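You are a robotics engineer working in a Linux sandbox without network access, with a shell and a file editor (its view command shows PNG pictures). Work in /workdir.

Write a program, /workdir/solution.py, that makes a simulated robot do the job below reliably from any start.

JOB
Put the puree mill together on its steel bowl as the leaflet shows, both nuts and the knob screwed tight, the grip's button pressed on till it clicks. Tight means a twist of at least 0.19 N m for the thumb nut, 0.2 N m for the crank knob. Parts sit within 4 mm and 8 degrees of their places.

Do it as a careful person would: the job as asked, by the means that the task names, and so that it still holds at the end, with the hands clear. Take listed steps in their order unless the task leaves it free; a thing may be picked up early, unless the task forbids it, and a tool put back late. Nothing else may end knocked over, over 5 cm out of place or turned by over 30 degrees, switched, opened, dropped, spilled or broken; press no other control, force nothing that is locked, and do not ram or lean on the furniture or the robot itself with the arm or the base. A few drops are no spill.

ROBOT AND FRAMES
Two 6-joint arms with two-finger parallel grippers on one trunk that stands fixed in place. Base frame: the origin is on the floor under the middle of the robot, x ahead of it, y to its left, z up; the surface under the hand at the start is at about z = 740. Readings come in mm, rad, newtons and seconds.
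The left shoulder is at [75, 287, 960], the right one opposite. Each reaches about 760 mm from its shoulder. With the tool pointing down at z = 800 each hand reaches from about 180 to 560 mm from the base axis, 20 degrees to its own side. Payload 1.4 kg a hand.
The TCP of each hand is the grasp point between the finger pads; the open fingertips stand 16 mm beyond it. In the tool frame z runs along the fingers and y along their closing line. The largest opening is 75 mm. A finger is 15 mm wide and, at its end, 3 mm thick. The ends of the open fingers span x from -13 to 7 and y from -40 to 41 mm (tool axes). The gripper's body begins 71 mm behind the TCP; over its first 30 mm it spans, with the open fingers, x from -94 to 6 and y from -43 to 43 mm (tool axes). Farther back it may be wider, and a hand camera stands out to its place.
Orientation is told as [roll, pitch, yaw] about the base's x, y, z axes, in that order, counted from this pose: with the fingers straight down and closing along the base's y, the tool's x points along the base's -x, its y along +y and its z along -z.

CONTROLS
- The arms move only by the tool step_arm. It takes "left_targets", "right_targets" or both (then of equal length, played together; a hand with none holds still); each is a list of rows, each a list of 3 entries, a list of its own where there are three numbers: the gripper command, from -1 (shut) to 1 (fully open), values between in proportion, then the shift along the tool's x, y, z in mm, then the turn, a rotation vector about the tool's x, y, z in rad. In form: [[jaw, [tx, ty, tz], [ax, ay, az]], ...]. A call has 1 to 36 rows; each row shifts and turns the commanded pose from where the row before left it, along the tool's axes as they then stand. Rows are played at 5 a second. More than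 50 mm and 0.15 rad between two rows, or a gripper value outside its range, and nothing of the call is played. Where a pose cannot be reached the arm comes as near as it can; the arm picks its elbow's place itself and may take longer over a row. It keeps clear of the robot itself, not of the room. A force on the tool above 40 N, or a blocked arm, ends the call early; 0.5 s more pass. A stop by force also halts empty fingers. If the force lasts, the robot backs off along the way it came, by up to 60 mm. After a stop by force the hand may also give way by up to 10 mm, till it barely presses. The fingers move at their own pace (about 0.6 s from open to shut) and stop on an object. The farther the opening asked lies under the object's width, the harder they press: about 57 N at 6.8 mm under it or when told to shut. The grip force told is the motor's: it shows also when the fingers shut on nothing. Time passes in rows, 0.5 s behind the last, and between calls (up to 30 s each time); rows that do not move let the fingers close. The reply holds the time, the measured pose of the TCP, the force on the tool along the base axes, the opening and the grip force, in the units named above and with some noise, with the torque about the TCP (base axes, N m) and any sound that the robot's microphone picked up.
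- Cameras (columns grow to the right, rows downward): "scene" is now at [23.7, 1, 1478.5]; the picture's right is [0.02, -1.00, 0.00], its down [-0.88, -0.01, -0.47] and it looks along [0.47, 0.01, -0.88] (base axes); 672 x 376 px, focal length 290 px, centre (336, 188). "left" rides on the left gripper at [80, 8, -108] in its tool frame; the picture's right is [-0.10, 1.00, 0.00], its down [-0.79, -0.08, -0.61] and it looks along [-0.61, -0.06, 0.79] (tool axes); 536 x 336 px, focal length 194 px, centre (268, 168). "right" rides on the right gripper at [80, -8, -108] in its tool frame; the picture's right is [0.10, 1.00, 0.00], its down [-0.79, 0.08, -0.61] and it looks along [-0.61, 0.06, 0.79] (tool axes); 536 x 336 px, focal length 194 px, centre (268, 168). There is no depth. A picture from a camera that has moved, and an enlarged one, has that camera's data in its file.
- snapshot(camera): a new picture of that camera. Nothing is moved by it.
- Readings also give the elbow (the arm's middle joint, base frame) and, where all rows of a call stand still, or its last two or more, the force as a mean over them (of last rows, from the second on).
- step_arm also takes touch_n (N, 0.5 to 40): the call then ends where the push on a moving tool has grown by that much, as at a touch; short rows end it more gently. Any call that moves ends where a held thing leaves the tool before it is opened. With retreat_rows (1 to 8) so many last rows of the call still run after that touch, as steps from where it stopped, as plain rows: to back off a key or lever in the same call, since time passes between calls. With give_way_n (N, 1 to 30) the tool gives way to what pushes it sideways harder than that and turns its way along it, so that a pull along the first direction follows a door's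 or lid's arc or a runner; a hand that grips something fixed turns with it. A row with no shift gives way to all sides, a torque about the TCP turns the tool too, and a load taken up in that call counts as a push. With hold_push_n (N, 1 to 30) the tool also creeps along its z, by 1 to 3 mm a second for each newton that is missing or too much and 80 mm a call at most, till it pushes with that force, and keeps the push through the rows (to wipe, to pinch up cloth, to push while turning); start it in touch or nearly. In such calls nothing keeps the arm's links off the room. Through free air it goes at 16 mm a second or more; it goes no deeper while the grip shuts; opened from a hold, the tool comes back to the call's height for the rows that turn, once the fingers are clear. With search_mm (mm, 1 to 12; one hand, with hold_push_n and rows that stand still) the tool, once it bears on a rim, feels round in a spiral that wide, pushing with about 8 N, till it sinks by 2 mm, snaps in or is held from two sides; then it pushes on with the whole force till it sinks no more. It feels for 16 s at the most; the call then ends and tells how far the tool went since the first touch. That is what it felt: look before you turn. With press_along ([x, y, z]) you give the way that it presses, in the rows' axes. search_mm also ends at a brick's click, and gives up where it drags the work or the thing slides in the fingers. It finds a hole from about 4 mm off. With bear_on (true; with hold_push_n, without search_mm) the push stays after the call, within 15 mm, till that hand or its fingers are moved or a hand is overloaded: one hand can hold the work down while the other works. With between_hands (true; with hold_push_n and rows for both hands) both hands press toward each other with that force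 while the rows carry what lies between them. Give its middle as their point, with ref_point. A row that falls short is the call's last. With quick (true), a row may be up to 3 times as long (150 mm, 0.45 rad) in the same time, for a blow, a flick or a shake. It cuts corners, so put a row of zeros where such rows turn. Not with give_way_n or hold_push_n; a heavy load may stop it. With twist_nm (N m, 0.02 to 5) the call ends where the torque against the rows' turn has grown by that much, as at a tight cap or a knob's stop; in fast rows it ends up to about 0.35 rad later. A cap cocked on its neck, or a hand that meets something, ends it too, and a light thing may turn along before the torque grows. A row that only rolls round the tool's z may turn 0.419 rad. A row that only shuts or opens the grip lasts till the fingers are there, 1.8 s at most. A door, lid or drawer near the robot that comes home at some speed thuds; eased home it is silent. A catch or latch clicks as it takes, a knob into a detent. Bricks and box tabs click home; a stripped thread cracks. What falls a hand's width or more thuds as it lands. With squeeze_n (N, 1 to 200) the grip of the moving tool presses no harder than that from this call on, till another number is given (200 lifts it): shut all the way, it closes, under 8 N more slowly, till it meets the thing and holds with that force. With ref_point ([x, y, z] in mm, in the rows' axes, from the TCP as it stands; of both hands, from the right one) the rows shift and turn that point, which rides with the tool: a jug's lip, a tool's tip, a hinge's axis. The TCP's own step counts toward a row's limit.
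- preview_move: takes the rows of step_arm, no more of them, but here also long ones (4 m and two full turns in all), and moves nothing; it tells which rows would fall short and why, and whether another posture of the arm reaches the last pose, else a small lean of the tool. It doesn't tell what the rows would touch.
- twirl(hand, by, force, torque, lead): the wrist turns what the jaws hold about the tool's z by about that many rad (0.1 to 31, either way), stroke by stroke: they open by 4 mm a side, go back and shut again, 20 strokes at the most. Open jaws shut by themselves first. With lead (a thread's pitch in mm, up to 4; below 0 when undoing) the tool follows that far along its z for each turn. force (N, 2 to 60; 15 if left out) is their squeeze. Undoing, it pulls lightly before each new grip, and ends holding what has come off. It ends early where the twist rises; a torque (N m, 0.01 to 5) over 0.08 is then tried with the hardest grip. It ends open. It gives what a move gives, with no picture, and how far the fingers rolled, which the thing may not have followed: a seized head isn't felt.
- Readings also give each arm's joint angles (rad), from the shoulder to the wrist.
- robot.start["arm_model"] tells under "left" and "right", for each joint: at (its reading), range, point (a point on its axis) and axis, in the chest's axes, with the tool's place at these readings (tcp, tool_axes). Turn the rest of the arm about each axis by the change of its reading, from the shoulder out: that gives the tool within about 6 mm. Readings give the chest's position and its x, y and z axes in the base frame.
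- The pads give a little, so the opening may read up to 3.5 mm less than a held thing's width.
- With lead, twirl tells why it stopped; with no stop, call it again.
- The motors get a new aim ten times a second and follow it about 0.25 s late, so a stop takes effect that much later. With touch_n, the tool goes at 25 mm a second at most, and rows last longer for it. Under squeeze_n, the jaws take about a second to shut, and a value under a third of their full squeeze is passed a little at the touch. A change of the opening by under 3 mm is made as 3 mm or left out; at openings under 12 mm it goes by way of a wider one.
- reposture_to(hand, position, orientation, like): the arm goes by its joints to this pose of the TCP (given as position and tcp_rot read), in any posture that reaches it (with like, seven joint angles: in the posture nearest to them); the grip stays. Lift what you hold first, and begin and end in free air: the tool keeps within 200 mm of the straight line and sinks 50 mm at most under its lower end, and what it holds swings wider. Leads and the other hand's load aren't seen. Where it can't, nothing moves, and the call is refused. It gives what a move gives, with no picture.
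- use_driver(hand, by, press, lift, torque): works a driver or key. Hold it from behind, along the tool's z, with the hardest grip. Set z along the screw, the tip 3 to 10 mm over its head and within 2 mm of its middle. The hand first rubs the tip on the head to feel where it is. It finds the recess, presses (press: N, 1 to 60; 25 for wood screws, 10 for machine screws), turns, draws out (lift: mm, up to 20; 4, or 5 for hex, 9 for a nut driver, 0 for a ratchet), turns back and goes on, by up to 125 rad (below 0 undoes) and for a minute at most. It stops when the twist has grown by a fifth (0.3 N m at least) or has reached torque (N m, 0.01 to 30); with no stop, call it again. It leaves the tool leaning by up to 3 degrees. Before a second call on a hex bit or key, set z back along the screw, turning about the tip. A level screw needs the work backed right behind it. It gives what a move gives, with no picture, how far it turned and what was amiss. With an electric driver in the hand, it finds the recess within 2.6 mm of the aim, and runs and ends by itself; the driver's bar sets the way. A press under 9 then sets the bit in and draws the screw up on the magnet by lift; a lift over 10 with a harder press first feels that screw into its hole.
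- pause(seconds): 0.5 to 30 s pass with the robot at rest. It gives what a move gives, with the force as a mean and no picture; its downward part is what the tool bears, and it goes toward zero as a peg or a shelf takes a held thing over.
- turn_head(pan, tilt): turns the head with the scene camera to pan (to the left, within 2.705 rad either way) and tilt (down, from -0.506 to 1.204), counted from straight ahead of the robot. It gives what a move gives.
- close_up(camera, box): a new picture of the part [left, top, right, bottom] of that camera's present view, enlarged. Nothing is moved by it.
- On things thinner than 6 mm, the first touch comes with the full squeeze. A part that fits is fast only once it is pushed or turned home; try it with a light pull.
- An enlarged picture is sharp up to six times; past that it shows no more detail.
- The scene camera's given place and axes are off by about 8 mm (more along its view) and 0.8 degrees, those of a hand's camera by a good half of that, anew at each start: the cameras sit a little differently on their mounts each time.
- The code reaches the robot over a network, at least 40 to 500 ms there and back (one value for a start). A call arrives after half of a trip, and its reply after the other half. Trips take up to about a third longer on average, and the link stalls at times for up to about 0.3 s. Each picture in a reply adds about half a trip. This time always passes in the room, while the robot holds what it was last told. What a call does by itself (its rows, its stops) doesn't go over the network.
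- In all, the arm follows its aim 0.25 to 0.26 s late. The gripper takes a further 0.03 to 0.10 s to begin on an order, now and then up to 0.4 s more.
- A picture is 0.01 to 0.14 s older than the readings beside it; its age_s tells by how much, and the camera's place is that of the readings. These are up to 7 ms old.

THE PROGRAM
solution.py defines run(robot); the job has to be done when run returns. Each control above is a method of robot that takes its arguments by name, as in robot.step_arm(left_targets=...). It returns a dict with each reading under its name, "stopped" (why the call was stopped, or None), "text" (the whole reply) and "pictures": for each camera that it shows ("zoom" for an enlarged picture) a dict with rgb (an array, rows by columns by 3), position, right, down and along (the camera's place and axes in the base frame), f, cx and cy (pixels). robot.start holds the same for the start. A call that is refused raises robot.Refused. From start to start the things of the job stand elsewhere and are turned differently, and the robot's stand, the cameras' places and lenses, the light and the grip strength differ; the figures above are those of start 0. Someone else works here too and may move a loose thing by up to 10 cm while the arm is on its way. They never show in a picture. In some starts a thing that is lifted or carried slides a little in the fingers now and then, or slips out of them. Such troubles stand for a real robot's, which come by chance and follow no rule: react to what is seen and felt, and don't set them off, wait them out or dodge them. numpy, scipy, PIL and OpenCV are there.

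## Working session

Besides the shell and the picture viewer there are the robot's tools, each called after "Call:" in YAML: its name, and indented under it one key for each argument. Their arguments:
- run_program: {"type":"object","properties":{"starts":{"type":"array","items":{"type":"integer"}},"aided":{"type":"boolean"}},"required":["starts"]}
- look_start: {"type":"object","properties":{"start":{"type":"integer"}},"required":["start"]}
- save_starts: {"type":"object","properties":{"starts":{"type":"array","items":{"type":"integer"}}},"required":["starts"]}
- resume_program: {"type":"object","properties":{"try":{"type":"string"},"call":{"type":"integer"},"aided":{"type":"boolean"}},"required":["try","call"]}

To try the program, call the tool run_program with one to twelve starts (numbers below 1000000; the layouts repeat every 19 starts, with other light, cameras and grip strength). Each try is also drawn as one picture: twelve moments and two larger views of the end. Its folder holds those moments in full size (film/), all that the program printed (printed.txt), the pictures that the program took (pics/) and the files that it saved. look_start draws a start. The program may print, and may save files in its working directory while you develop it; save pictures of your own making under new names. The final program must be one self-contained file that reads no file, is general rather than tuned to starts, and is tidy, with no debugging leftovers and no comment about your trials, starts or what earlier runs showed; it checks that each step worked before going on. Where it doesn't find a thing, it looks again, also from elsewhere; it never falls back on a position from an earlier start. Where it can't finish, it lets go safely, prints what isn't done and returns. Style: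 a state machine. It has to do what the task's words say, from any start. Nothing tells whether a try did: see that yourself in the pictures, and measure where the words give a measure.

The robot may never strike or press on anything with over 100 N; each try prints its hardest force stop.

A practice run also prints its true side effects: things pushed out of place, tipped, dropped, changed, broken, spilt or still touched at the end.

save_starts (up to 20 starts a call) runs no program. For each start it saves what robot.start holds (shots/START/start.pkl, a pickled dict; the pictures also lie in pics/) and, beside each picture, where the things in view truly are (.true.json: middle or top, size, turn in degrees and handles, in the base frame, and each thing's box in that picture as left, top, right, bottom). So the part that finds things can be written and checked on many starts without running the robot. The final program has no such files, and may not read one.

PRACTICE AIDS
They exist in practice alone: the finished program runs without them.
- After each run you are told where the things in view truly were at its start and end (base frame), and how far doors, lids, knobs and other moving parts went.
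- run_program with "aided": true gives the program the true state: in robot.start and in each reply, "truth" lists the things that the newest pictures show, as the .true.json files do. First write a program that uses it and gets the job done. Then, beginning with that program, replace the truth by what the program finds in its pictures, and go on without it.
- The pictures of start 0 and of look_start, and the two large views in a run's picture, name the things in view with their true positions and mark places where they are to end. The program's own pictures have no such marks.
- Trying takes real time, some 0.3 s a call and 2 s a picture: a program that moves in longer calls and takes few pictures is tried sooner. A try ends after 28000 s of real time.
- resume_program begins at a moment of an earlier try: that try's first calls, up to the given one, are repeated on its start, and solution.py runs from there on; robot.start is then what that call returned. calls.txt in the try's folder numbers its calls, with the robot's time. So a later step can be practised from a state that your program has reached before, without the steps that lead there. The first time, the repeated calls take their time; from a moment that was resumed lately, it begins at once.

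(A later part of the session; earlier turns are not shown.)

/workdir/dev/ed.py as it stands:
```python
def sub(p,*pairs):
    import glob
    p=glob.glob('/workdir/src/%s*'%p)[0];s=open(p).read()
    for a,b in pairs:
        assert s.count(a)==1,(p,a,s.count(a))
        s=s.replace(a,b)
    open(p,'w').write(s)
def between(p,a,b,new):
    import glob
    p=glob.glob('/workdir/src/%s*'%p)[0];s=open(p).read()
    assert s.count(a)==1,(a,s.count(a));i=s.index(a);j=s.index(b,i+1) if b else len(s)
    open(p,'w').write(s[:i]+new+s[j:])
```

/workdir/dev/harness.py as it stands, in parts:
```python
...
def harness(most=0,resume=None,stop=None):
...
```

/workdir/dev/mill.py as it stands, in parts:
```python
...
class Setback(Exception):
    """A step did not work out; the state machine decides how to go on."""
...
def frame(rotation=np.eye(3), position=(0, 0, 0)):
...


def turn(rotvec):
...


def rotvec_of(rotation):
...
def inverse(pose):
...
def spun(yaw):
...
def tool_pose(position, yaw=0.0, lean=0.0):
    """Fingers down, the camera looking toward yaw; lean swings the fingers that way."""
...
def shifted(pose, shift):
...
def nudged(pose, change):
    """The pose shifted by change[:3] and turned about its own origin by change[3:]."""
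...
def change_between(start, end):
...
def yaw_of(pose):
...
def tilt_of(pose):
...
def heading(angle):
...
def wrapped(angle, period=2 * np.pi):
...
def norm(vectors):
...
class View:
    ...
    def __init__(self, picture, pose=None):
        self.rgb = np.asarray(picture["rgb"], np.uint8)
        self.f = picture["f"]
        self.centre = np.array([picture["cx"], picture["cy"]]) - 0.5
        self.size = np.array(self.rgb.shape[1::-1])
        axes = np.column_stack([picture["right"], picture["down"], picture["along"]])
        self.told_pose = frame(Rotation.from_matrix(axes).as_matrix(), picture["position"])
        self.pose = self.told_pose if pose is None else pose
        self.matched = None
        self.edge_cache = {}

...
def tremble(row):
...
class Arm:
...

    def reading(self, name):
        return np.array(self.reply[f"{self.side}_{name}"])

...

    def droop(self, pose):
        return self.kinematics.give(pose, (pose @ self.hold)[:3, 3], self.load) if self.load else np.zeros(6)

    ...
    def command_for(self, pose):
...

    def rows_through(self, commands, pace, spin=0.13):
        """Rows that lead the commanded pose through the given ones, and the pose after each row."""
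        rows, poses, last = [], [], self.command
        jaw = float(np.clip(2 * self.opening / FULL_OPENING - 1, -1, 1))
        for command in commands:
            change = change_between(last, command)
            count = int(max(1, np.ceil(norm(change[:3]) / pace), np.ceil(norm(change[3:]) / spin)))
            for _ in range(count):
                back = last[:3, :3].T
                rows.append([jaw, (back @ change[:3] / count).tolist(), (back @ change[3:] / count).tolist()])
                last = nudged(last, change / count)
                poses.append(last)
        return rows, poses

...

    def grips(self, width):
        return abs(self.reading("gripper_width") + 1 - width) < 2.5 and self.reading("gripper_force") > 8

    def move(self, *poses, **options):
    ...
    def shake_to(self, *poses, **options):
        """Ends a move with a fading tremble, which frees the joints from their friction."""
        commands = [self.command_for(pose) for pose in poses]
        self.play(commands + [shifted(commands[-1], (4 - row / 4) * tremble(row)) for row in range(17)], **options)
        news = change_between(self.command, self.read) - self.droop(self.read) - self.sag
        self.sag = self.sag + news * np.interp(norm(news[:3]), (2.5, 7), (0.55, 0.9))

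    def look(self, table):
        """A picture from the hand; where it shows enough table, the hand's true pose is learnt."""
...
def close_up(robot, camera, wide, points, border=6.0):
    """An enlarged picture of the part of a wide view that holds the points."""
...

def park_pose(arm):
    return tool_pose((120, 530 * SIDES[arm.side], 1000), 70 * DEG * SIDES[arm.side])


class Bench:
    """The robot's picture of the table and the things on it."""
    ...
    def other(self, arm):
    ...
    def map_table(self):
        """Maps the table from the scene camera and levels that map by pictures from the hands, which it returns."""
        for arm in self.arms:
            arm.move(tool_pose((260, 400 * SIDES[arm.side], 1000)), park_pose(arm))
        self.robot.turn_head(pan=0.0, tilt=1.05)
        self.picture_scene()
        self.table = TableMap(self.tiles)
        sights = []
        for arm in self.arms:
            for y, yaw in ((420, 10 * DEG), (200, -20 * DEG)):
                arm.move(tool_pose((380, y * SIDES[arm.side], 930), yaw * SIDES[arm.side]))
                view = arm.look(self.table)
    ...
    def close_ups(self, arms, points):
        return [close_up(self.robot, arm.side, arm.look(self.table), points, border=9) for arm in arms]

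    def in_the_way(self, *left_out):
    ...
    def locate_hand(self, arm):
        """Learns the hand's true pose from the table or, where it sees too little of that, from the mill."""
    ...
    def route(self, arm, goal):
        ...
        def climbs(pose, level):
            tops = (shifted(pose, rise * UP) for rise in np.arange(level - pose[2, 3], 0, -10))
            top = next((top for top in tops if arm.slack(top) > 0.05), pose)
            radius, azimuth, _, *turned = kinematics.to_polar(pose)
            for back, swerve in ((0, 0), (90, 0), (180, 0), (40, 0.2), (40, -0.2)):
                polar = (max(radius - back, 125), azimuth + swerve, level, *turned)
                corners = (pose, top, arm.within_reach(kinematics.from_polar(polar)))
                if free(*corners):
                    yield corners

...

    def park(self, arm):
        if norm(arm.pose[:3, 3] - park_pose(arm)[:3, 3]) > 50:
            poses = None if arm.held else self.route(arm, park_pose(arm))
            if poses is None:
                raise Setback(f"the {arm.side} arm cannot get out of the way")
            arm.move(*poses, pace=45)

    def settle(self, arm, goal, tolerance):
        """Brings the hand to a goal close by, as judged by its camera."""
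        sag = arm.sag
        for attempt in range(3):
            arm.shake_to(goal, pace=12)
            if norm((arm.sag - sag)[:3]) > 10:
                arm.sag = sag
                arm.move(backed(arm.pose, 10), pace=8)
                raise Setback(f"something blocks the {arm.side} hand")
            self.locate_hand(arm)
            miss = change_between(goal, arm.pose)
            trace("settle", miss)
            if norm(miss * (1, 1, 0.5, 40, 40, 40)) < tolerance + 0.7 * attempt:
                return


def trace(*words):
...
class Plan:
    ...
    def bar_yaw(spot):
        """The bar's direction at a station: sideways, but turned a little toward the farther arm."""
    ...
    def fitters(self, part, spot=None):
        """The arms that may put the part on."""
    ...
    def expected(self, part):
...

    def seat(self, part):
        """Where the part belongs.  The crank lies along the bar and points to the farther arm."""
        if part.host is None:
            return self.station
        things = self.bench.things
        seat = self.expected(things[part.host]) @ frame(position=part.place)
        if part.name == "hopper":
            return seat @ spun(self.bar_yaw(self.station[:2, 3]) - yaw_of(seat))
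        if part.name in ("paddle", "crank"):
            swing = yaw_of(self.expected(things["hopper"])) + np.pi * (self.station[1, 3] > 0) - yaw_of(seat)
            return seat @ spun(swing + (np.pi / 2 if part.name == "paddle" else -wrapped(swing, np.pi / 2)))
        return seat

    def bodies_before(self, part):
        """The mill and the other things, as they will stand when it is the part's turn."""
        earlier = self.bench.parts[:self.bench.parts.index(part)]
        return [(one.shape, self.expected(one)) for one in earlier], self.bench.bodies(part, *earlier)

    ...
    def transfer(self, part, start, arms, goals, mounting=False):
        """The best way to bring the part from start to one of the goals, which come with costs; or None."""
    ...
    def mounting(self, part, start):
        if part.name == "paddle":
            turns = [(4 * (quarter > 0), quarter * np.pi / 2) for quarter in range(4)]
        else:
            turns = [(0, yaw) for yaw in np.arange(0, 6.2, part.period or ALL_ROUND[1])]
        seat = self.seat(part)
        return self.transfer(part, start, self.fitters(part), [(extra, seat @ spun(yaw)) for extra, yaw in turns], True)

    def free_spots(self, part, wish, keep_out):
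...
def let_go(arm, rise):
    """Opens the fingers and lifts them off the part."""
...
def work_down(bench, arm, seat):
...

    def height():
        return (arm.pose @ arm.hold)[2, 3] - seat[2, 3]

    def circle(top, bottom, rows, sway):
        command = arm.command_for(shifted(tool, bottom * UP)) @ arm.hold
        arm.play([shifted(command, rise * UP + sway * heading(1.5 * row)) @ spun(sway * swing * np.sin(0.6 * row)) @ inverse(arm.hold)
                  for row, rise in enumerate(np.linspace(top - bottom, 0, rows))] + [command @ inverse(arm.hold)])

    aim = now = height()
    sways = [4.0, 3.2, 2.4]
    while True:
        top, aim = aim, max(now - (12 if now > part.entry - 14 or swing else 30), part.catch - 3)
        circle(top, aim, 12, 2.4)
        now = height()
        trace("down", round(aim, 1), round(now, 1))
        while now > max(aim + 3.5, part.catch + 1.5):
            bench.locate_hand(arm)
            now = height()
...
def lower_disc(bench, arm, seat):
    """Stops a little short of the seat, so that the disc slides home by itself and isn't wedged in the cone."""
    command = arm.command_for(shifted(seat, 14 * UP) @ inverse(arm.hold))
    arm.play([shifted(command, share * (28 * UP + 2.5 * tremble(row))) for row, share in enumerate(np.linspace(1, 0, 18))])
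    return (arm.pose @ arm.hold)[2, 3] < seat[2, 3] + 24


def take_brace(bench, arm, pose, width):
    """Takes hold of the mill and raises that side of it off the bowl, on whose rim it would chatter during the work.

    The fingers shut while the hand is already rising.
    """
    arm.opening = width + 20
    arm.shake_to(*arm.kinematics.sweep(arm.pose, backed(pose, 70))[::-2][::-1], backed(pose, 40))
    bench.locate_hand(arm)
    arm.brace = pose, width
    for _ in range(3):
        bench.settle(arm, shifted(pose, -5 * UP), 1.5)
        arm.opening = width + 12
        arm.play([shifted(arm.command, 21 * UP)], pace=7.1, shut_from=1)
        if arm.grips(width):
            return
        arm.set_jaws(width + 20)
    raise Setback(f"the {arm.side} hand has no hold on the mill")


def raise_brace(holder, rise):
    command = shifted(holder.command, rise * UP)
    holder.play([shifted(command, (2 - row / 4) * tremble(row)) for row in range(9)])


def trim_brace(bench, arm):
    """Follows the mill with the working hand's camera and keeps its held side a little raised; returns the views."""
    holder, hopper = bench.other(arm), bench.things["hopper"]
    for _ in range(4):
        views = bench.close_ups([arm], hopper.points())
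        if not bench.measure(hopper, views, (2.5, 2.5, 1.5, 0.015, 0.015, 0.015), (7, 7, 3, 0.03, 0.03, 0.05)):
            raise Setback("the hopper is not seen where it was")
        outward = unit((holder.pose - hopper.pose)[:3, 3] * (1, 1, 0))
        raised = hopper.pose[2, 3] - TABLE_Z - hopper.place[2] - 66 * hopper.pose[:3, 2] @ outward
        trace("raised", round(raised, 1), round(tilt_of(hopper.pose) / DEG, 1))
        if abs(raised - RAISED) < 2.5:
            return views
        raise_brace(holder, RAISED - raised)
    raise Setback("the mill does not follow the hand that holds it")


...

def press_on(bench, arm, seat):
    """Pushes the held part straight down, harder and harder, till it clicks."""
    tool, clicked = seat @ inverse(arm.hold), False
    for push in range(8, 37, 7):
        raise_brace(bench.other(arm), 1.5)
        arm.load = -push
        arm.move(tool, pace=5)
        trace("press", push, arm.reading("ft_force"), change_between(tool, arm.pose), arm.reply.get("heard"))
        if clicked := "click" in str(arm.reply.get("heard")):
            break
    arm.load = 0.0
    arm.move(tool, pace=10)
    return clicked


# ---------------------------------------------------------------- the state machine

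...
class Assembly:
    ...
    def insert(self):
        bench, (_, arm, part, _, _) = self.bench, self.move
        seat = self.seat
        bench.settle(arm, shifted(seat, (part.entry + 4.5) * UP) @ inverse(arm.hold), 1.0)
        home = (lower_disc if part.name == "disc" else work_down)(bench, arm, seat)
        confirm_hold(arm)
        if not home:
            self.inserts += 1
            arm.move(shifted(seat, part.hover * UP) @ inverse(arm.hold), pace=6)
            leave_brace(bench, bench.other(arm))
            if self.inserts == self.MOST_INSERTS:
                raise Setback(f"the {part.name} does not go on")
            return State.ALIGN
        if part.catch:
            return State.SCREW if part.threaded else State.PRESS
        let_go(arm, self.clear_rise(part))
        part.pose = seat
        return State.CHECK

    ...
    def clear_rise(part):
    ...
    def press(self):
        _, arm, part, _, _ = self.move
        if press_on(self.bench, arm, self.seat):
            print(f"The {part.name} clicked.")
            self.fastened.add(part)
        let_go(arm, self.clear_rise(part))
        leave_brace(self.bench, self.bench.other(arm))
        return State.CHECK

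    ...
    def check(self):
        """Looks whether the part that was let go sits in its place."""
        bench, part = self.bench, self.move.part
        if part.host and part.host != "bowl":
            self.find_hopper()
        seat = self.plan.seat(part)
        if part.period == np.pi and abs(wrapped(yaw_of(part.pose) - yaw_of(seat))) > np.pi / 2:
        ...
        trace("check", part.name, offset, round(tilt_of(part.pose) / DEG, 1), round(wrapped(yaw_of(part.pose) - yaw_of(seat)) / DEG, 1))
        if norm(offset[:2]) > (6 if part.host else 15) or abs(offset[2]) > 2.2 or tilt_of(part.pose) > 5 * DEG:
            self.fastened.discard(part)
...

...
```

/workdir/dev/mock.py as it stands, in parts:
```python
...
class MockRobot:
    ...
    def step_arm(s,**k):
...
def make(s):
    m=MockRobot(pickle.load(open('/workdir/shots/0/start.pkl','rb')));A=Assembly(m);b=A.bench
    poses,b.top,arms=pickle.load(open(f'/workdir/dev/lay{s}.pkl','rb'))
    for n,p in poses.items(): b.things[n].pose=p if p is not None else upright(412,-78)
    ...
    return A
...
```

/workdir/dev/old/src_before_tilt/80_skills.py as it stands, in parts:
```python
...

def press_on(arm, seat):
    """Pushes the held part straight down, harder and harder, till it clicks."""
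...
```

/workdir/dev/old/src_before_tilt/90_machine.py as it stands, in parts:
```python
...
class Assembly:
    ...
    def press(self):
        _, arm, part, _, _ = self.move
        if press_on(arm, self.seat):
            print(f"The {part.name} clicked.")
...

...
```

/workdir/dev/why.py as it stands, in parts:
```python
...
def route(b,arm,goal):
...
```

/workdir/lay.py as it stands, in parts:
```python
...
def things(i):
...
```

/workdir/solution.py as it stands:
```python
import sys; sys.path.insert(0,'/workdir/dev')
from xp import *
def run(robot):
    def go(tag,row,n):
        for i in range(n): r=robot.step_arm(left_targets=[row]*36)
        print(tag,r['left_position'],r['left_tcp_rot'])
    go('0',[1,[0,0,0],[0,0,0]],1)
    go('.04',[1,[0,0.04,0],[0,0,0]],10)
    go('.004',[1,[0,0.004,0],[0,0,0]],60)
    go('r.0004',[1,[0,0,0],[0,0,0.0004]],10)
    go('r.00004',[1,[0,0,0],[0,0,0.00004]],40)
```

```bash
cd /workdir; cat > /tmp/e.py <<'EOF'
import sys; sys.path.insert(0,'/workdir/dev')
from ed import *
between('50','    def rows_through','    def grips','''    def rows_through(self, commands, pace, spin):
        """Rows, as finely as the robot reads them, that lead through the commands; and the command after each row."""
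        rows, poses, last = [], [], self.command
        jaw = float(np.clip(2 * self.opening / FULL_OPENING - 1, -1, 1))
        for start, end in zip([last, *commands], commands):
            change = change_between(start, end)
            count = max(1, np.ceil(norm(change[:3]) / pace), np.ceil(norm(change[3:]) / spin))
            for share in np.arange(1, count + 1) / count:
                step = inverse(last) @ nudged(start, share * change)
                shift, rotvec = np.round(step[:3, 3], 1), np.round(rotvec_of(step[:3, :3]), 4)
                last = last @ frame(turn(rotvec), shift)
                rows.append([jaw, shift.tolist(), rotvec.tolist()])
                poses.append(last)
        return rows, poses

    def play(self, commands, pace=40.0, spin=0.13, shut_from=None, **options):
        """Leads the commanded pose through the given ones; returns whether a twist that was asked for stopped it."""
        rows, poses = self.rows_through(commands, pace, spin)
        for row in rows[shut_from:] if shut_from else ():
            row[0], self.opening = -1.0, 0.0
        while rows:
            self.reply = self.robot.step_arm(**{f"{self.side}_targets": rows[:36]}, **options)
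            self.command, rows, poses, stopped = poses[:36][-1], rows[36:], poses[36:], self.reply["stopped"]
            if stopped or "out of reach" in self.reply["text"]:
                miss = self.lag
                self.start_afresh()
                if stopped and "twist_nm" in options:
                    return True
                if stopped or norm(miss[:3]) > 22 or norm(miss[3:]) > 0.25:
                    raise Setback(f"the {self.side} arm stopped: {stopped or 'out of reach'}")
                rows, poses = self.rows_through(poses, pace, spin)
        return False

    @property
    def lag(self):
        """How far the hand is from its command, beyond what is expected."""
        return change_between(self.command, self.read) - self.droop(self.read) - self.sag

    def start_afresh(self):
        """After a stop, and on letting go under strain, the robot takes the measured pose as its command."""
        self.command, self.sag = self.read, np.zeros(6)

    def set_jaws(self, opening):
        letting_go, self.opening = opening > self.opening and self.reading("gripper_force") > 8, opening
        self.play([self.command])
        if letting_go and norm(self.lag[:3]) > 6:
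            self.start_afresh()

''')
sub('50',('''        news = change_between(self.command, self.read) - self.droop(self.read) - self.sag
        self.sag = self.sag + news * np.interp(norm(news[:3]), (2.5, 7), (0.55, 0.9))
''','''        self.sag = self.sag + self.lag * np.interp(norm(self.lag[:3]), (2.5, 7), (0.55, 0.9))
'''))
sub('60',('''        return [close_up(self.robot, arm.side, arm.look(self.table), points, border=9) for arm in arms]
''','''        """Enlarged views of the points; a camera that doesn't find its own place counts only if no other does."""
        views = {arm.side: arm.look(self.table) for arm in arms}
        sides = [side for side in views if views[side].matched] or views
        return [close_up(self.robot, side, views[side], points, border=9) for side in sides]
'''))
sub('70',('''        if part.name == "paddle":
            turns = [(4 * (quarter > 0), quarter * np.pi / 2) for quarter in range(4)]
        else:
            turns = [(0, yaw) for yaw in np.arange(0, 6.2, part.period or ALL_ROUND[1])]
        seat = self.seat(part)
        return self.transfer(part, start, self.fitters(part), [(extra, seat @ spun(yaw)) for extra, yaw in turns], True)
''','''        goals = [(0, self.seat(part) @ spun(yaw)) for yaw in np.arange(0, 6.2, part.period or ALL_ROUND[1])]
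        return self.transfer(part, start, self.fitters(part), goals, True)
'''))
between('70','    def seat(self','    def bodies_before','''    def seat(self, part):
        """Where the part belongs."""
        if part.host is None:
            return self.station
        seat = self.expected(self.bench.things[part.host]) @ frame(position=part.place)
        if part.name == "hopper":
            return seat @ spun(self.bar_yaw(self.station[:2, 3]) - yaw_of(seat))
        if part.name in ("paddle", "crank"):
            swing = self.crank_swing(seat)
            return seat @ spun(swing + (np.pi / 2 if part.name == "paddle" else -wrapped(swing, np.pi / 2)))
        return seat

    def crank_swing(self, pose):
        """The turn after which a crank at this pose would lie along the bar and point to the farther arm."""
        return wrapped(yaw_of(self.expected(self.bench.things["hopper"])) + np.pi * (self.station[1, 3] > 0) - yaw_of(pose))

''')
sub('80',('''def take_brace(''','''def dab_on(bench, arm, seat):
    """Finds the pin by dabs round about it, since the crank would follow any rubbing; returns whether it did."""
    for dab in range(14):
        command = arm.command_for(shifted(seat, 0.7 * np.sqrt(dab) * heading(2.4 * dab)) @ inverse(arm.hold))
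        arm.play([shifted(command, np.interp(row, (0, 5, 16), (15, 12, 0)) * UP
                          + np.interp(row, (0, 6, 15, 16), (3, 1, 1, 0)) * tremble(row)) for row in range(17)], pace=8)
        bench.locate_hand(arm)
        trace("dab", (arm.pose @ arm.hold - seat)[:3, 3])
        if arm.height_over(seat) < 5:
            return True
    return False


def take_brace('''),
('''
    def height():
        return (arm.pose @ arm.hold)[2, 3] - seat[2, 3]
''',''),
("aim = now = height()","aim = now = arm.height_over(seat)"),
("        now = height()\n        trace(\"down\"","        now = arm.height_over(seat)\n        trace(\"down\""),
("            now = height()\n            trace(\"stuck\"","            now = arm.height_over(seat)\n            trace(\"stuck\""),
("            now = height()\n        if aim","            now = arm.height_over(seat)\n        if aim"),
("return (arm.pose @ arm.hold)[2, 3] < seat[2, 3] + 24","return arm.height_over(seat) < 24"))
between('80','def press_on',None,'''def press_on(bench, arm, seat):
    """Pushes the held part straight down, harder and harder, till it clicks."""
    tool, clicked = shifted(arm.pose, -arm.height_over(seat) * UP), False
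    for push in range(6, 37, 5):
        raise_brace(bench.other(arm), 0.5)
        arm.load = -push
        arm.move(tool, pace=5)
        trace("press", push, arm.reading("ft_force"), change_between(tool, arm.pose), arm.reply.get("heard"))
        if clicked := any(sound in str(arm.reply.get("heard")) for sound in ("snap", "click")):
            break
    arm.load = 0.0
    arm.move(tool, pace=10)
    return clicked


''')
sub('50',('''    def droop(self''','''    def height_over(self, seat):
        return (self.pose @ self.hold - seat)[2, 3]

    def droop(self'''))
sub('90',('''(lower_disc if part.name == "disc" else work_down)(bench, arm, seat)''','''{"disc": lower_disc, "button": dab_on}.get(part.name, work_down)(bench, arm, seat)'''),
('''        let_go(arm, self.clear_rise(part))
        part.pose = seat
''','''        if part.name == "crank" and abs(swing := self.plan.crank_swing(seat)) > 6 * DEG:
            arm.move(*(seat @ spun(yaw) @ inverse(arm.hold) for yaw in np.linspace(0, swing, 16)))
            seat = seat @ spun(swing)
        let_go(arm, self.clear_rise(part))
        part.pose = seat
'''),("tilt_of(part.pose) > 5 * DEG","tilt_of(part.pose) > 6 * DEG"))
EOF
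python3 /tmp/e.py; cat dev/mock.py dev/mocks.sh
```

```text
from lib import *
class MockRobot:
    class Refused(Exception): pass
    def __init__(s,start):
        s.start=start;s.r={k:v for k,v in start.items() if k not in('pictures','truth')};s.r.update(text='',stopped=None,heard='click');s.n=0;s.calls=0
        s.T={h:frame(Rotation.from_euler('xyz',start[h+'_tcp_rot']).as_matrix()@TOOL_DOWN,start[h+'_position']) for h in SIDES}
    def out(s):
        s.calls+=1
        for h,T in s.T.items(): s.r[h+'_position']=T[:3,3].copy();s.r[h+'_tcp_rot']=Rotation.from_matrix(T[:3,:3]@TOOL_DOWN).as_euler('xyz')
        return dict(s.r)
    def step_arm(s,**k):
        for h in SIDES:
            rows=k.get(h+'_targets',[])
            assert len(rows)<=36
            for j,t,a in rows:
                assert norm(np.array(t))<=50*(3 if k.get('quick') else 1) and norm(np.array(a))<=.15*(3 if k.get('quick') else 1)
                s.T[h]=s.T[h]@frame(turn(a),t);s.r[h+'_gripper_width']=max(12,(j+1)*37.5);s.r['time']+=.2;s.r[h+'_wrist_torque']=[0,0,.6 if j==-1 else .1];WATCH(s,h)
        s.n+='twist_nm' in k;s.r['stopped']='twist' if 'twist_nm' in k and s.n%10==0 else None
        s.r['time']=round(s.r['time']+.7,1)
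        return s.out()
    def __getattr__(s,n): return lambda **k:s.out()
CUR={}
def WATCH(s,h):
    A=CUR.get('A')
    if not A or not A.move or not os.environ.get('GAP'): return
    L,R=[a.balls(a.error.true_pose(s.T[a.side]),max(s.r[a.side+'_gripper_width'],a.brace[1] if a.brace else 28)) for a in A.bench.arms];g=gap_between(L,R);k=A.move.part.name+h[0]+str([a.brace is not None for a in A.bench.arms].count(True))
    if g<CUR['gaps'].get(k,8): CUR['gaps'][k]=round(float(g))
class FakeFit:
    def __init__(s,shapes,guess,views,spread,others=()): s.pose=s.guess=guess;s.change=np.zeros(6);s.score=.7;s.seen=300
fake=types.SimpleNamespace(matched=([1],[1]),pose=I4)
mill.Fit=FakeFit;Arm.look=lambda *a:fake;mill.close_up=lambda *a,**k:fake;Arm.grips=lambda *a:True;mill.trace=lambda *a:0
Bench.picture_scene=Bench.survey=lambda s:None
_wd=mill.work_down
def wd(b,arm,seat): _wd(b,arm,seat);arm.move(seat@inverse(arm.hold));return True
mill.work_down=wd;mill.RAISED=0
def make(s):
    m=MockRobot(pickle.load(open('/workdir/shots/0/start.pkl','rb')));A=Assembly(m);b=A.bench
    poses,b.top,arms=pickle.load(open(f'/workdir/dev/lay{s}.pkl','rb'))
    for n,p in poses.items(): b.things[n].pose=p if p is not None else upright(412,-78)
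    for a,x in zip(b.arms,arms): a.mount,a.error.samples,a.error.weights=x;a.move(tool_pose((260,400*SIDES[a.side],1000)))
    return A
out=[]
def say(t):
    if 'in place' not in t and 'tightened' not in t and 'click' not in t and 'assembled' not in t: out.append(t[:70])
mill.print=say;Assembly.MOST_SETBACKS=1
_nt=Plan.next_transfer
def nt(p):
    m,mount=_nt(p);k=m.arm.kinematics;lean=round(-k.to_polar(m.part.pose@m.grasp)[5]/DEG)
    if not mount or m.cost>LIM: out.append(f"{m.arm.side[0].upper()}:{m.part.name.replace('left ','l').replace('right ','r')}{'' if mount else '>'+'%d,%d'%tuple(m.goal[:2,3])}"+(f"(c{m.cost:.0f} l{lean} r{k.roll(m.part.pose@m.grasp):.1f},{k.roll(m.goal@m.grasp):.1f})" if m.cost>LIM else ''))
    return m,mount
Plan.next_transfer=nt;LIM=float(os.environ.get('LIM',7))
if __name__=='__main__':
    for s in map(int,sys.argv[1:]):
        out.clear();CUR.clear();A=make(s);CUR.update(A=A,gaps={});t=time.time();A.run(State.CHOOSE)
        print(s,f'cpu{time.time()-t:.0f} t{A.robot.r["time"]:.0f}',A.plan and A.plan.station[:2,3],*out,CUR['gaps'] or '',flush=True)
cd /workdir/dev; python3 mock.py 20 21 22 23 24 25 26 27 28 29 > a.txt 2>&1 & python3 mock.py 30 31 32 33 34 35 36 37 38 > b.txt 2>&1; wait; cat a.txt b.txt | sed -E 's/ [LR]:[a-z]+>[-0-9,]+/./g; s/ cpu[0-9]+//; s/\[[^]]*\]//' | tr '\n' ';'
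```

```bash
cd /workdir; cat > /tmp/e.py <<'EOF'
import sys; sys.path.insert(0,'/workdir/dev')
from ed import *
sub('80',("        raise_brace(bench.other(arm), 0.5)\n",""),("def press_on(bench, arm, seat)","def press_on(arm, seat)"),
('''def raise_brace(holder, rise):
    command = shifted(holder.command, rise * UP)
    holder.play([shifted(command, (2 - row / 4) * tremble(row)) for row in range(9)])


''',''),
("        raise_brace(holder, RAISED - raised)\n","        holder.play([shifted(holder.command, (RAISED - raised) * UP + (2 - row / 4) * tremble(row)) for row in range(9)])\n"))
sub('90',("press_on(self.bench, arm, self.seat)","press_on(arm, self.seat)"))
EOF
python3 /tmp/e.py; LIM=8 sh dev/mocks.sh
```

```text
20 t1030 ..... ;21 t1044 .....(c9 l46 r0.6,-0.2) ;22 t1149 ....... Setback: the right arm cannot get out of the way.. ;23 t1124 ....... ;24 t999 ... ;25 t1012 .... ;26 t1097 ...... ;27 t1071 ...... ;28 t1091 ....... ;29 t113 ..(c14 l46 r-1.4,0.5). Setback: the right arm finds no free way.. Setback: the right arm finds no free way. Not done: bowl, hopper, disc, paddle, spring, collar, bar, left nut, r ;30 t1049 ..... ;31 t1093 .... Setback: the left arm finds no free way.... ;32 t1016 ..... ;33 t1060 ..... ;34 t1024 .... R:crank(c9 l0 r-0.4,-1.4) ;35 t1029 .... ;36 t1065 .....(c11 l-12 r1.9,-2.1) ;37 t1045 ..... ;38 t1035 .... ;
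```

```bash
cd /workdir/dev; cat why.py; for s in 22 29 31; do timeout 500 python3 why.py $s > w$s.txt 2>&1 & done; wait; cat w22.txt w29.txt w31.txt | cut -c1-220
```

```text
from mock import *
_route=Bench.route
def what(b,arm,pose):
    balls,o=arm.loaded_balls(pose),b.other(arm)
    d={t.name:np.min(clearance(balls[:,:3],[t.body])-balls[:,3]) for t in b.standing()}
    d.update(trunk=room(balls,[]),arm=gap_between(balls,o.balls(o.read,o.opening))-10,table=np.min(balls[:,2]-balls[:,3])-740)
    n=min(d,key=d.get);return f'{n} {d[n]:.0f} s{arm.slack(pose):.2f}'
last=[]
def route(b,arm,goal):
    r=_route(b,arm,goal)
    if r is None:
        k=arm.kinematics;last[:]=['no route',arm.side,arm.held and arm.held.name,k.to_polar(arm.pose),'->',k.to_polar(goal),'other',b.other(arm).kinematics.to_polar(b.other(arm).pose),
        '\n up',[what(b,arm,shifted(arm.pose,z*UP)) for z in range(0,200,20)],'\n down',[what(b,arm,shifted(goal,z*UP)) for z in range(0,200,20)]]
    else: last.clear()
    return r
Bench.route=route
def say(t):
    if 'Setb' in t: print(t,A.move.part.name,A.move.arm.kinematics.to_polar(A.move.arm.pose),*last);sys.exit()
mill.print=say
A=make(int(sys.argv[1]));A.run(State.CHOOSE);print(out)
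Setback: the right arm cannot get out of the way. button [256.78  -0.9  987.46   0.03  -0.01  -0.73  -0.  ] no route right None [427.87   0.92 781.     0.12  -0.    -0.42   0.  ] -> [ 237.79   -1.32 1000.      0.09    0.
 up ['button 15 s1.19', 'button 34 s1.21', 'arm 34 s1.16', 'arm 27 s1.09', 'arm 18 s1.02', 'arm 11 s0.95', 'arm 9 s0.87', 'arm 14 s0.80', 'arm 13 s0.72', 'arm 2 s0.65'] 
 down ['trunk 40 s0.14', 'trunk 40 s0.06', 'trunk 40 s-0.02', 'trunk 40 s-0.10', 'trunk 40 s-0.19', 'trunk 40 s-0.29', 'trunk 40 s-0.39', 'trunk 40 s-0.51', 'trunk 40 s-0.69', 'trunk 40 s-1.00']
Setback: the right arm finds no free way. button [ 186.86    1.22 1016.28   -0.64    0.     -0.73    0.  ] no route right None [ 186.86    1.22 1016.28   -0.64    0.     -0.73    0.  ] -> [166.7   -0.26 784.9   -0.42  -0
 up ['trunk 40 s0.40', 'trunk 40 s0.33', 'trunk 40 s0.27', 'trunk 40 s0.20', 'trunk 40 s0.14', 'trunk 40 s0.07', 'trunk 40 s-0.00', 'trunk 40 s-0.08', 'trunk 40 s-0.16', 'trunk 40 s-0.25'] 
 down ['button 20 s0.52', 'trunk 26 s0.45', 'trunk 31 s0.41', 'trunk 38 s0.38', 'trunk 39 s0.37', 'trunk 40 s0.38', 'trunk 40 s0.36', 'trunk 40 s0.27', 'trunk 40 s0.19', 'trunk 40 s0.11']
Setback: the left arm finds no free way. collar [ 186.04   -0.95 1014.16    0.06    0.     -0.73   -0.  ] no route left None [ 186.04   -0.95 1014.16    0.06    0.     -0.73   -0.  ] -> [153.78  -0.36 776.9    0.51  -0. 
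 up ['trunk 40 s0.15', 'trunk 40 s0.32', 'trunk 40 s0.49', 'trunk 40 s0.46', 'trunk 40 s0.41', 'trunk 40 s0.35', 'trunk 40 s0.29', 'trunk 40 s0.22', 'trunk 40 s0.15', 'trunk 40 s0.08'] 
 down ['collar 18 s0.50', 'trunk 28 s0.38', 'trunk 28 s0.32', 'trunk 28 s0.30', 'trunk 28 s0.31', 'trunk 29 s0.33', 'trunk 37 s0.36', 'trunk 40 s0.38', 'trunk 40 s0.29', 'trunk 40 s0.21']
```

```bash
cd /workdir; cat > /tmp/e.py <<'EOF'
import sys; sys.path.insert(0,'/workdir/dev')
from ed import *
sub('60',("(40, 0.2), (40, -0.2)):","(40, 0.2), (40, -0.2), (-90, 0)):"))
between('60','    def park(self','    def settle','''    def park(self, arm):
        """Brings the arm out of the way; if the other one hems it in, that goes first."""
        for one in (arm, self.other(arm), arm):
            if not arm.parked and not one.held and (poses := self.route(one, one.park_pose)):
                one.move(*poses, pace=45)
        if not arm.parked:
            raise Setback(f"the {arm.side} arm cannot get out of the way")

''')
sub('60',('''def park_pose(arm):
    return tool_pose((120, 530 * SIDES[arm.side], 1000), 70 * DEG * SIDES[arm.side])


''',''),("park_pose(arm))","arm.park_pose)"))
sub('50',('''    def reading(self''','''        self.park_pose = tool_pose((120, 530 * SIDES[side], 1000), 70 * DEG * SIDES[side])

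    def reading(self'''),(".told_pose\n\n        self.park",".told_pose\n        self.park"),
('''    @property
    def bodies(self):''','''    @property
    def parked(self):
        return norm((self.pose - self.park_pose)[:3, 3]) < 50

    @property
    def bodies(self):'''))
EOF
python3 /tmp/e.py; cd dev;  for s in 22 29 31; do timeout 500 python3 why.py $s > w$s.txt 2>&1 & done; wait; cat w22.txt w29.txt w31.txt | cut -c1-220; cat > ../solution.py <<'EOF'
import sys; sys.path.insert(0,'/workdir/dev')
from harness import *
run=harness(most=4)
EOF
```

```text
['R:rnut>395,-300', 'R:grip>440,-300', 'L:bar>395,315', 'L:lnut>395,255', 'L:crank>395,420', 'R:button>320,45', 'L:button>455,255']
['L:bar>335,375', 'L:lnut>395,315(c14 l46 r-1.4,0.5)', 'R:button>305,30', 'L:button>380,270']
['R:disc>440,-285', 'R:spring>365,-345', 'R:knob>350,-240', 'L:collar>335,285', 'R:rnut>410,-375', 'L:button>365,240(c8 l-12 r1.1,-1.9)']
```

Call:
run_program:
  starts: [96,97,98,99,100,102,103,104]
  aided: true

```text
start 96: the program ran to its end; ended at 1593 s after 865 calls; force stops 0; side effects: none; picture: runs/048_start96/film.png
truly, at the start (base frame, mm): mill bowl middle [510.0, 14.0, 777.0], turned 91.0 degrees; mill hopper middle [484.0, 294.0, 782.0], turned 96.0 degrees; sieve disc middle [542.0, -210.0, 757.0], turned -74.0 degrees; mill paddle middle [451.0, -372.0, 788.0], turned -28.0 degrees; mill spring middle [362.0, -202.0, 747.0], turned -149.0 degrees; thrust collar middle [307.0, -12.0, 743.0], turned 173.0 degrees; cross bar middle [350.0, 163.0, 757.0], turned -93.0 degrees; mill crank middle [479.0, 157.0, 767.0], turned 175.0 degrees; wooden grip middle [340.0, -86.0, 757.0], turned -17.0 degrees; thumb nut middle [402.0, 40.0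, 747.0], turned 179.0 degrees; thumb nut middle [611.0, -75.0, 747.0], turned 29.0 degrees; crank knob middle [272.0, -175.0, 747.0], turned -84.0 degrees; grip button middle [470.0, -98.0, 747.0], turned 159.0 degrees; bar rest middle [350.0, 163.0, 747.0], turned -93.0 degrees
truly, at the end (base frame, mm): mill bowl middle [314.0, -42.0, 777.0], turned 57.0 degrees; mill hopper middle [314.0, -43.0, 842.0], turned 104.0 degrees; sieve disc middle [314.0, -44.0, 820.0], turned 3.0 degrees; mill paddle middle [314.0, -44.0, 854.0], turned -172.0 degrees; cross bar middle [314.0, -44.0, 869.0], turned -76.0 degrees; mill crank middle [309.0, -21.0, 905.0], turned 103.0 degrees; wooden grip middle [303.0, 4.0, 907.0], turned 49.0 degrees; thumb nut middle [294.0, 40.0, 879.0], turned -106.0 degrees; thumb nut middle [335.0, -127.0, 879.0], turned 95.0 degrees; crank knob middle [314.0, -44.0, 897.0], turned 131.0 degrees; grip button middle [303.0, 5.0, 931.0], turned 20.0 degrees
[413 t842] The left nut is tightened with 0.42 N m.
[519 t1040] The right nut is tightened with 0.51 N m.
[766 t1416] The knob is tightened with 0.36 N m.
[847 t1562] The button clicked.
[865 t1593] The mill is assembled.
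end call 865 t1593 mounted 13 cpu 123

start 97: the program ran to its end; ended at 366 s after 168 calls; force stops 0; side effects: none; picture: runs/048_start97/film.png
truly, at the start (base frame, mm): mill bowl middle [451.0, -72.0, 777.0], turned -70.0 degrees; mill hopper middle [509.0, 217.0, 782.0], turned 170.0 degrees; sieve disc middle [534.0, -304.0, 757.0], turned 75.0 degrees; mill paddle middle [421.0, -471.0, 788.0], turned 45.0 degrees; mill spring middle [337.0, -20.0, 747.0], turned 112.0 degrees; thrust collar middle [357.0, 52.0, 743.0], turned -100.0 degrees; cross bar middle [308.0, 194.0, 757.0], turned -110.0 degrees; mill crank middle [306.0, -228.0, 767.0], turned -24.0 degrees; wooden grip middle [271.0, -338.0, 757.0], turned 176.0 degrees; thumb nut middle [300.0, -131.0, 747.0], turned -29.0 degrees; thumb nut middle [586.0, -4.0, 747.0], turned 179.0 degrees; crank knob middle [397.0, -252.0, 747.0], turned 175.0 degrees; grip button middle [289.0, -282.0, 747.0], turned -48.0 degrees; bar rest middle [308.0, 194.0, 747.0], turned -110.0 degrees
truly, at the end (base frame, mm): mill bowl middle [451.0, -72.0, 777.0], turned -70.0 degrees; mill hopper middle [509.0, 217.0, 782.0], turned 170.0 degrees; sieve disc middle [534.0, -304.0, 757.0], turned 75.0 degrees; mill paddle middle [421.0, -471.0, 788.0], turned 45.0 degrees; mill spring middle [391.0, -315.0, 747.0], turned 1.0 degrees; thrust collar middle [400.0, 300.0, 743.0], turned -69.0 degrees; cross bar middle [308.0, 194.0, 757.0], turned -110.0 degrees; mill crank middle [306.0, -228.0, 767.0], turned -24.0 degrees; wooden grip middle [271.0, -338.0, 757.0], turned 176.0 degrees; thumb nut middle [438.0, -301.0, 747.0], turned -109.0 degrees; thumb nut middle [446.0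, 329.0, 747.0], turned -142.0 degrees; crank knob middle [397.0, -252.0, 747.0], turned 175.0 degrees; grip button middle [289.0, -282.0, 747.0], turned -48.0 degrees; bar rest middle [308.0, 194.0, 747.0], turned -110.0 degrees; leaflet middle [773.0, -5.0, 873.0], turned -83.0 degrees
[96 t197] Setback: the left arm stopped: out of reach.
[114 t239] Setback: the left arm stopped: out of reach.
[132 t281] Setback: the left arm stopped: out of reach.
[150 t324] Setback: the left arm stopped: out of reach.
[168 t366] Setback: the left arm stopped: out of reach.
end call 168 t366 mounted 0 cpu 56

start 98: the program ran to its end; ended at 1550 s after 949 calls; force stops 0; side effects: none; picture: runs/048_start98/film.png
truly, at the start (base frame, mm): mill bowl middle [513.0, -78.0, 777.0], turned 92.0 degrees; mill hopper middle [600.0, 189.0, 782.0], turned -112.0 degrees; sieve disc middle [623.0, -251.0, 757.0], turned -93.0 degrees; mill paddle middle [548.0, -437.0, 788.0], turned -21.0 degrees; mill spring middle [407.0, -171.0, 747.0], turned -1.0 degrees; thrust collar middle [438.0, -390.0, 743.0], turned -74.0 degrees; cross bar middle [431.0, 134.0, 757.0], turned -101.0 degrees; mill crank middle [635.0, 15.0, 767.0], turned -71.0 degrees; wooden grip middle [401.0, -107.0, 757.0], turned 163.0 degrees; thumb nut middle [356.0, -45.0, 747.0], turned 58.0 degrees; thumb nut middle [353.0, 92.0, 747.0], turned 28.0 degrees; crank knob middle [326.0, -187.0, 747.0], turned 61.0 degrees; grip button middle [627.0, -338.0, 747.0], turned -105.0 degrees; bar rest middle [431.0, 134.0, 747.0], turned -101.0 degrees
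truly, at the end (base frame, mm): mill bowl middle [330.0, -34.0, 777.0], turned 106.0 degrees; mill hopper middle [330.0, -34.0, 842.0], turned -77.0 degrees; sieve disc middle [330.0, -35.0, 820.0], turned -18.0 degrees; mill paddle middle [330.0, -36.0, 854.0], turned -172.0 degrees; cross bar middle [330.0, -35.0, 869.0], turned -77.0 degrees; mill crank middle [324.0, -12.0, 905.0], turned 103.0 degrees; wooden grip middle [319.0, 12.0, 907.0], turned -130.0 degrees; thumb nut middle [350.0, -118.0, 879.0], turned 122.0 degrees; thumb nut middle [310.0, 49.0, 879.0], turned 100.0 degrees; crank knob middle [330.0, -36.0, 897.0], turned -71.0 degrees; grip button middle [318.0, 13.0, 931.0], turned -97.0 degrees
[438 t806] The left nut is tightened with 0.54 N m.
[547 t988] The right nut is tightened with 0.47 N m.
[842 t1384] The knob is tightened with 0.33 N m.
[932 t1528] The button clicked.
[949 t1550] The mill is assembled.
end call 949 t1550 mounted 13 cpu 134

start 99: the program ran to its end; ended at 2046 s after 1036 calls; force stops 0; side effects: none; picture: runs/048_start99/film.png
truly, at the start (base frame, mm): mill bowl middle [567.0, -27.0, 777.0], turned -110.0 degrees; mill hopper middle [551.0, 203.0, 782.0], turned 89.0 degrees; sieve disc middle [581.0, -203.0, 757.0], turned -92.0 degrees; mill paddle middle [520.0, -352.0, 788.0], turned 8.0 degrees; mill spring middle [331.0, -21.0, 747.0], turned 127.0 degrees; thrust collar middle [370.0, -74.0, 743.0], turned -141.0 degrees; cross bar middle [358.0, 142.0, 757.0], turned -116.0 degrees; mill crank middle [412.0, -471.0, 767.0], turned -119.0 degrees; wooden grip middle [634.0, -325.0, 757.0], turned -91.0 degrees; thumb nut middle [359.0, -175.0, 747.0], turned 133.0 degrees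; thumb nut middle [427.0, -127.0, 747.0], turned -128.0 degrees; crank knob middle [440.0, -215.0, 747.0], turned -134.0 degrees; grip button middle [488.0, -498.0, 747.0], turned -164.0 degrees; bar rest middle [358.0, 142.0, 747.0], turned -116.0 degrees
truly, at the end (base frame, mm): mill bowl middle [315.0, -44.0, 777.0], turned -102.0 degrees; mill hopper middle [314.0, -45.0, 842.0], turned 96.0 degrees; sieve disc middle [314.0, -46.0, 820.0], turned -9.0 degrees; mill paddle middle [314.0, -46.0, 854.0], turned 180.0 degrees; cross bar middle [314.0, -46.0, 869.0], turned -84.0 degrees; mill crank middle [312.0, -22.0, 905.0], turned 95.0 degrees; wooden grip middle [310.0, 3.0, 907.0], turned 8.0 degrees; thumb nut middle [324.0, -131.0, 879.0], turned -135.0 degrees; thumb nut middle [305.0, 40.0, 879.0], turned -22.0 degrees; crank knob middle [314.0, -46.0, 897.0], turned 84.0 degrees; grip button middle [310.0, 4.0, 931.0], turned -104.0 degrees
[222 t487] Setback: the paddle is not seen where it was.
[537 t1159] The left nut is tightened with 0.54 N m.
[638 t1355] The right nut is tightened with 0.51 N m.
[904 t1792] The knob is tightened with 0.30 N m.
[970 t1907] Setback: the crank is not seen where it was.
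[1019 t2018] The button clicked.
[1036 t2046] The mill is assembled.
end call 1036 t2046 mounted 13 cpu 150

start 100: the program ran to its end; ended at 1134 s after 593 calls; force stops 0; side effects: mill nut1 is still touched; picture: runs/048_start100/film.png
truly, at the start (base frame, mm): mill bowl middle [465.0, 122.0, 777.0], turned -63.0 degrees; mill hopper middle [645.0, 412.0, 782.0], turned 93.0 degrees; sieve disc middle [558.0, -71.0, 757.0], turned 11.0 degrees; mill paddle middle [446.0, -348.0, 788.0], turned 165.0 degrees; mill spring middle [377.0, -90.0, 747.0], turned -67.0 degrees; thrust collar middle [276.0, 359.0, 743.0], turned -113.0 degrees; cross bar middle [347.0, 349.0, 757.0], turned -87.0 degrees; mill crank middle [344.0, -198.0, 767.0], turned 84.0 degrees; wooden grip middle [319.0, -86.0, 757.0], turned 74.0 degrees; thumb nut middle [338.0, 209.0, 747.0], turned -131.0 degrees; thumb nut middle [319.0, 18.0, 747.0], turned 122.0 degrees; crank knob middle [263.0, -34.0, 747.0], turned 150.0 degrees; grip button middle [325.0, -129.0, 747.0], turned -128.0 degrees; bar rest middle [347.0, 349.0, 747.0], turned -87.0 degrees
truly, at the end (base frame, mm): mill bowl middle [332.0, 54.0, 777.0], turned -85.0 degrees; mill hopper middle [331.0, 54.0, 842.0], turned 50.0 degrees; sieve disc middle [332.0, 53.0, 820.0], turned 51.0 degrees; mill paddle middle [332.0, 53.0, 854.0], turned -18.0 degrees; mill spring middle [332.0, 53.0, 851.0], turned 10.0 degrees; thrust collar middle [332.0, 53.0, 862.0], turned 133.0 degrees; cross bar middle [332.0, 54.0, 869.0], turned 50.0 degrees; mill crank middle [344.0, -198.0, 767.0], turned 84.0 degrees; wooden grip middle [359.0, -313.0, 757.0], turned 20.0 degrees; thumb nut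 middle [386.0, 120.0, 879.0], turned -72.0 degrees; thumb nut middle [276.0, -14.0, 904.0], turned -112.0 degrees; crank knob middle [415.0, 299.0, 747.0], turned -147.0 degrees; grip button middle [325.0, -129.0, 747.0], turned -128.0 degrees; bar rest middle [347.0, 349.0, 747.0], turned -87.0 degrees; leaflet middle [787.0, 26.0, 873.0], turned -88.0 degrees
[426 t803] The left nut is tightened with 0.39 N m.
[461 t855] Setback: the left arm stopped: out of reach.
[494 t925] Setback: the left arm stopped: out of reach.
[527 t995] Setback: the left arm stopped: out of reach.
[560 t1064] Setback: the left arm stopped: out of reach.
[593 t1134] Setback: the left arm stopped: out of reach.
end call 593 t1134 mounted 8 cpu 116

start 102: the program ran to its end; ended at 519 s after 230 calls; force stops 0; side effects: none; picture: runs/048_start102/film.png
truly, at the start (base frame, mm): mill bowl middle [483.0, -13.0, 777.0], turned 169.0 degrees; mill hopper middle [451.0, 195.0, 782.0], turned 97.0 degrees; sieve disc middle [458.0, -195.0, 757.0], turned -110.0 degrees; mill paddle middle [222.0, -382.0, 788.0], turned 73.0 degrees; mill spring middle [274.0, -93.0, 747.0], turned 5.0 degrees; thrust collar middle [374.0, -398.0, 743.0], turned -38.0 degrees; cross bar middle [260.0, 219.0, 757.0], turned -116.0 degrees; mill crank middle [217.0, -196.0, 767.0], turned 105.0 degrees; wooden grip middle [459.0, -316.0, 757.0], turned -112.0 degrees; thumb nut middle [208.0, 89.0, 747.0], turned 60.0 degrees; thumb nut middle [331.0, -112.0, 747.0], turned 125.0 degrees; crank knob middle [277.0, -275.0, 747.0], turned 39.0 degrees; grip button middle [356.0, 20.0, 747.0], turned 153.0 degrees; bar rest middle [260.0, 219.0, 747.0], turned -116.0 degrees
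truly, at the end (base frame, mm): mill bowl middle [328.0, 22.0, 777.0], turned -166.0 degrees; mill hopper middle [329.0, 23.0, 842.0], turned 70.0 degrees; sieve disc middle [329.0, 23.0, 820.0], turned -52.0 degrees; mill paddle middle [222.0, -382.0, 788.0], turned 73.0 degrees; mill spring middle [413.0, -345.0, 747.0], turned -72.0 degrees; thrust collar middle [374.0, -398.0, 743.0], turned -38.0 degrees; cross bar middle [260.0, 219.0, 757.0], turned -116.0 degrees; mill crank middle [217.0, -196.0, 767.0], turned 105.0 degrees; wooden grip middle [459.0, -316.0, 757.0], turned -112.0 degrees; thumb nut middle [380.0, 314.0, 747.0], turned -180.0 degrees; thumb nut middle [382.0, -254.0, 747.0], turned 95.0 degrees; crank knob middle [439.0, 360.0, 747.0], turned 130.0 degrees; grip button middle [398.0, -299.0, 747.0], turned 45.0 degrees; bar rest middle [260.0, 219.0, 747.0], turned -116.0 degrees
[31 t57] Setback: the button is not seen where it was.
[207 t479] Setback: the paddle cannot be reached.
[216 t499] Setback: the paddle cannot be reached.
[223 t499] Setback: the paddle cannot be reached.
[230 t499] Setback: the paddle cannot be reached.
end call 230 t499 mounted 3 cpu 107

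start 103: the program ran to its end; ended at 510 s after 253 calls; force stops 0; side effects: none; picture: runs/048_start103/film.png
truly, at the start (base frame, mm): mill bowl middle [582.0, -39.0, 777.0], turned 88.0 degrees; mill hopper middle [575.0, 214.0, 782.0], turned -84.0 degrees; sieve disc middle [475.0, -218.0, 757.0], turned 13.0 degrees; mill paddle middle [439.0, -437.0, 788.0], turned -174.0 degrees; mill spring middle [355.0, 202.0, 747.0], turned 113.0 degrees; thrust collar middle [326.0, 81.0, 743.0], turned 178.0 degrees; cross bar middle [385.0, 54.0, 757.0], turned -96.0 degrees; mill crank middle [596.0, -191.0, 767.0], turned -60.0 degrees; wooden grip middle [361.0, -318.0, 757.0], turned 154.0 degrees; thumb nut middle [325.0, -209.0, 747.0], turned 104.0 degrees; thumb nut middle [310.0, -41.0, 747.0], turned -65.0 degrees; crank knob middle [438.0, -86.0, 747.0], turned 72.0 degrees; grip button middle [329.0, -388.0, 747.0], turned 163.0 degrees; bar rest middle [385.0, 54.0, 747.0], turned -96.0 degrees
truly, at the end (base frame, mm): mill bowl middle [339.0, -55.0, 777.0], turned 124.0 degrees; mill hopper middle [339.0, -55.0, 849.0], turned -66.0 degrees; sieve disc middle [475.0, -218.0, 757.0], turned 13.0 degrees; mill paddle middle [439.0, -437.0, 788.0], turned -174.0 degrees; mill spring middle [355.0, 202.0, 747.0], turned 113.0 degrees; thrust collar middle [326.0, 81.0, 743.0], turned 178.0 degrees; cross bar middle [405.0, 329.0, 743.0], turned -1.0 degrees; mill crank middle [596.0, -191.0, 767.0], turned -60.0 degrees; wooden grip middle [361.0, -318.0, 757.0], turned 154.0 degrees; thumb nut middle [363.0, -268.0, 747.0], turned 107.0 degrees; thumb nut middle [418.0, 255.0, 747.0], turned 20.0 degrees; crank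 knob middle [406.0, -300.0, 747.0], turned -12.0 degrees; grip button middle [374.0, 270.0, 747.0], turned -69.0 degrees; bar rest middle [388.0, 65.0, 747.0], turned -99.0 degrees
[95 t193] Setback: the button is not seen where it was.
[189 t385] Setback: the hopper is not on the mill.
[211 t435] Setback: the hopper is nowhere to be seen.
[232 t472] Setback: the hopper is nowhere to be seen.
[253 t510] Setback: the hopper is nowhere to be seen.
end call 253 t510 mounted 1 cpu 82

start 104: the program ran to its end; ended at 1075 s after 452 calls; force stops 0; side effects: mill bridge is still touched; picture: runs/048_start104/film.png
truly, at the start (base frame, mm): mill bowl middle [508.0, -63.0, 777.0], turned -83.0 degrees; mill hopper middle [531.0, 159.0, 782.0], turned 93.0 degrees; sieve disc middle [600.0, -257.0, 757.0], turned -115.0 degrees; mill paddle middle [546.0, -513.0, 788.0], turned 34.0 degrees; thrust collar middle [415.0, -379.0, 743.0], turned 46.0 degrees; cross bar middle [387.0, 138.0, 757.0], turned -90.0 degrees; mill crank middle [432.0, -246.0, 767.0], turned -158.0 degrees; wooden grip middle [322.0, -188.0, 757.0], turned -75.0 degrees; thumb nut middle [329.0, -81.0, 747.0], turned 9.0 degrees; crank knob middle [369.0, -18.0, 747.0], turned 31.0 degrees; grip button middle [381.0, -434.0, 747.0], turned -64.0 degrees; bar rest middle [387.0, 138.0, 747.0], turned -90.0 degrees
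truly, at the end (base frame, mm): mill bowl middle [346.0, -75.0, 777.0], turned -81.0 degrees; mill hopper middle [346.0, -76.0, 850.0], turned 97.0 degrees; sieve disc middle [343.0, -79.0, 828.0], turned -54.0 degrees; mill paddle middle [348.0, -76.0, 861.0], turned -176.0 degrees; mill spring middle [348.0, -76.0, 859.0], turned -50.0 degrees; thrust collar middle [350.0, -75.0, 869.0], turned 156.0 degrees; cross bar middle [350.0, -76.0, 922.0], turned -83.0 degrees; mill crank middle [432.0, -246.0, 767.0], turned -158.0 degrees; wooden grip middle [336.0, -330.0, 757.0], turned -107.0 degrees; thumb nut middle [442.0, 329.0, 747.0], turned -125.0 degrees; crank knob middle [472.0, -315.0, 747.0], turned -32.0 degrees; grip button middle [399.0, 299.0, 747.0], turned 55.0 degrees; bar rest middle [387.0, 138.0, 747.0], turned -90.0 degrees
[89 t200] Setback: the button is not seen where it was.
[144 t343] Setback: the right arm stopped: stopped in row 5 (right hand): the held thing left the tool; the commanded pose is now the measured one.
[160 t389] Setback: the left nut is not seen where it was.
[266 t659] Setback: the right arm stopped: stopped in row 5 (right hand): the held thing left the tool; the commanded pose is now the measured one.
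[452 t1073] Setback: the hopper is not seen where it was.
end call 452 t1073 mounted 6 cpu 124
```

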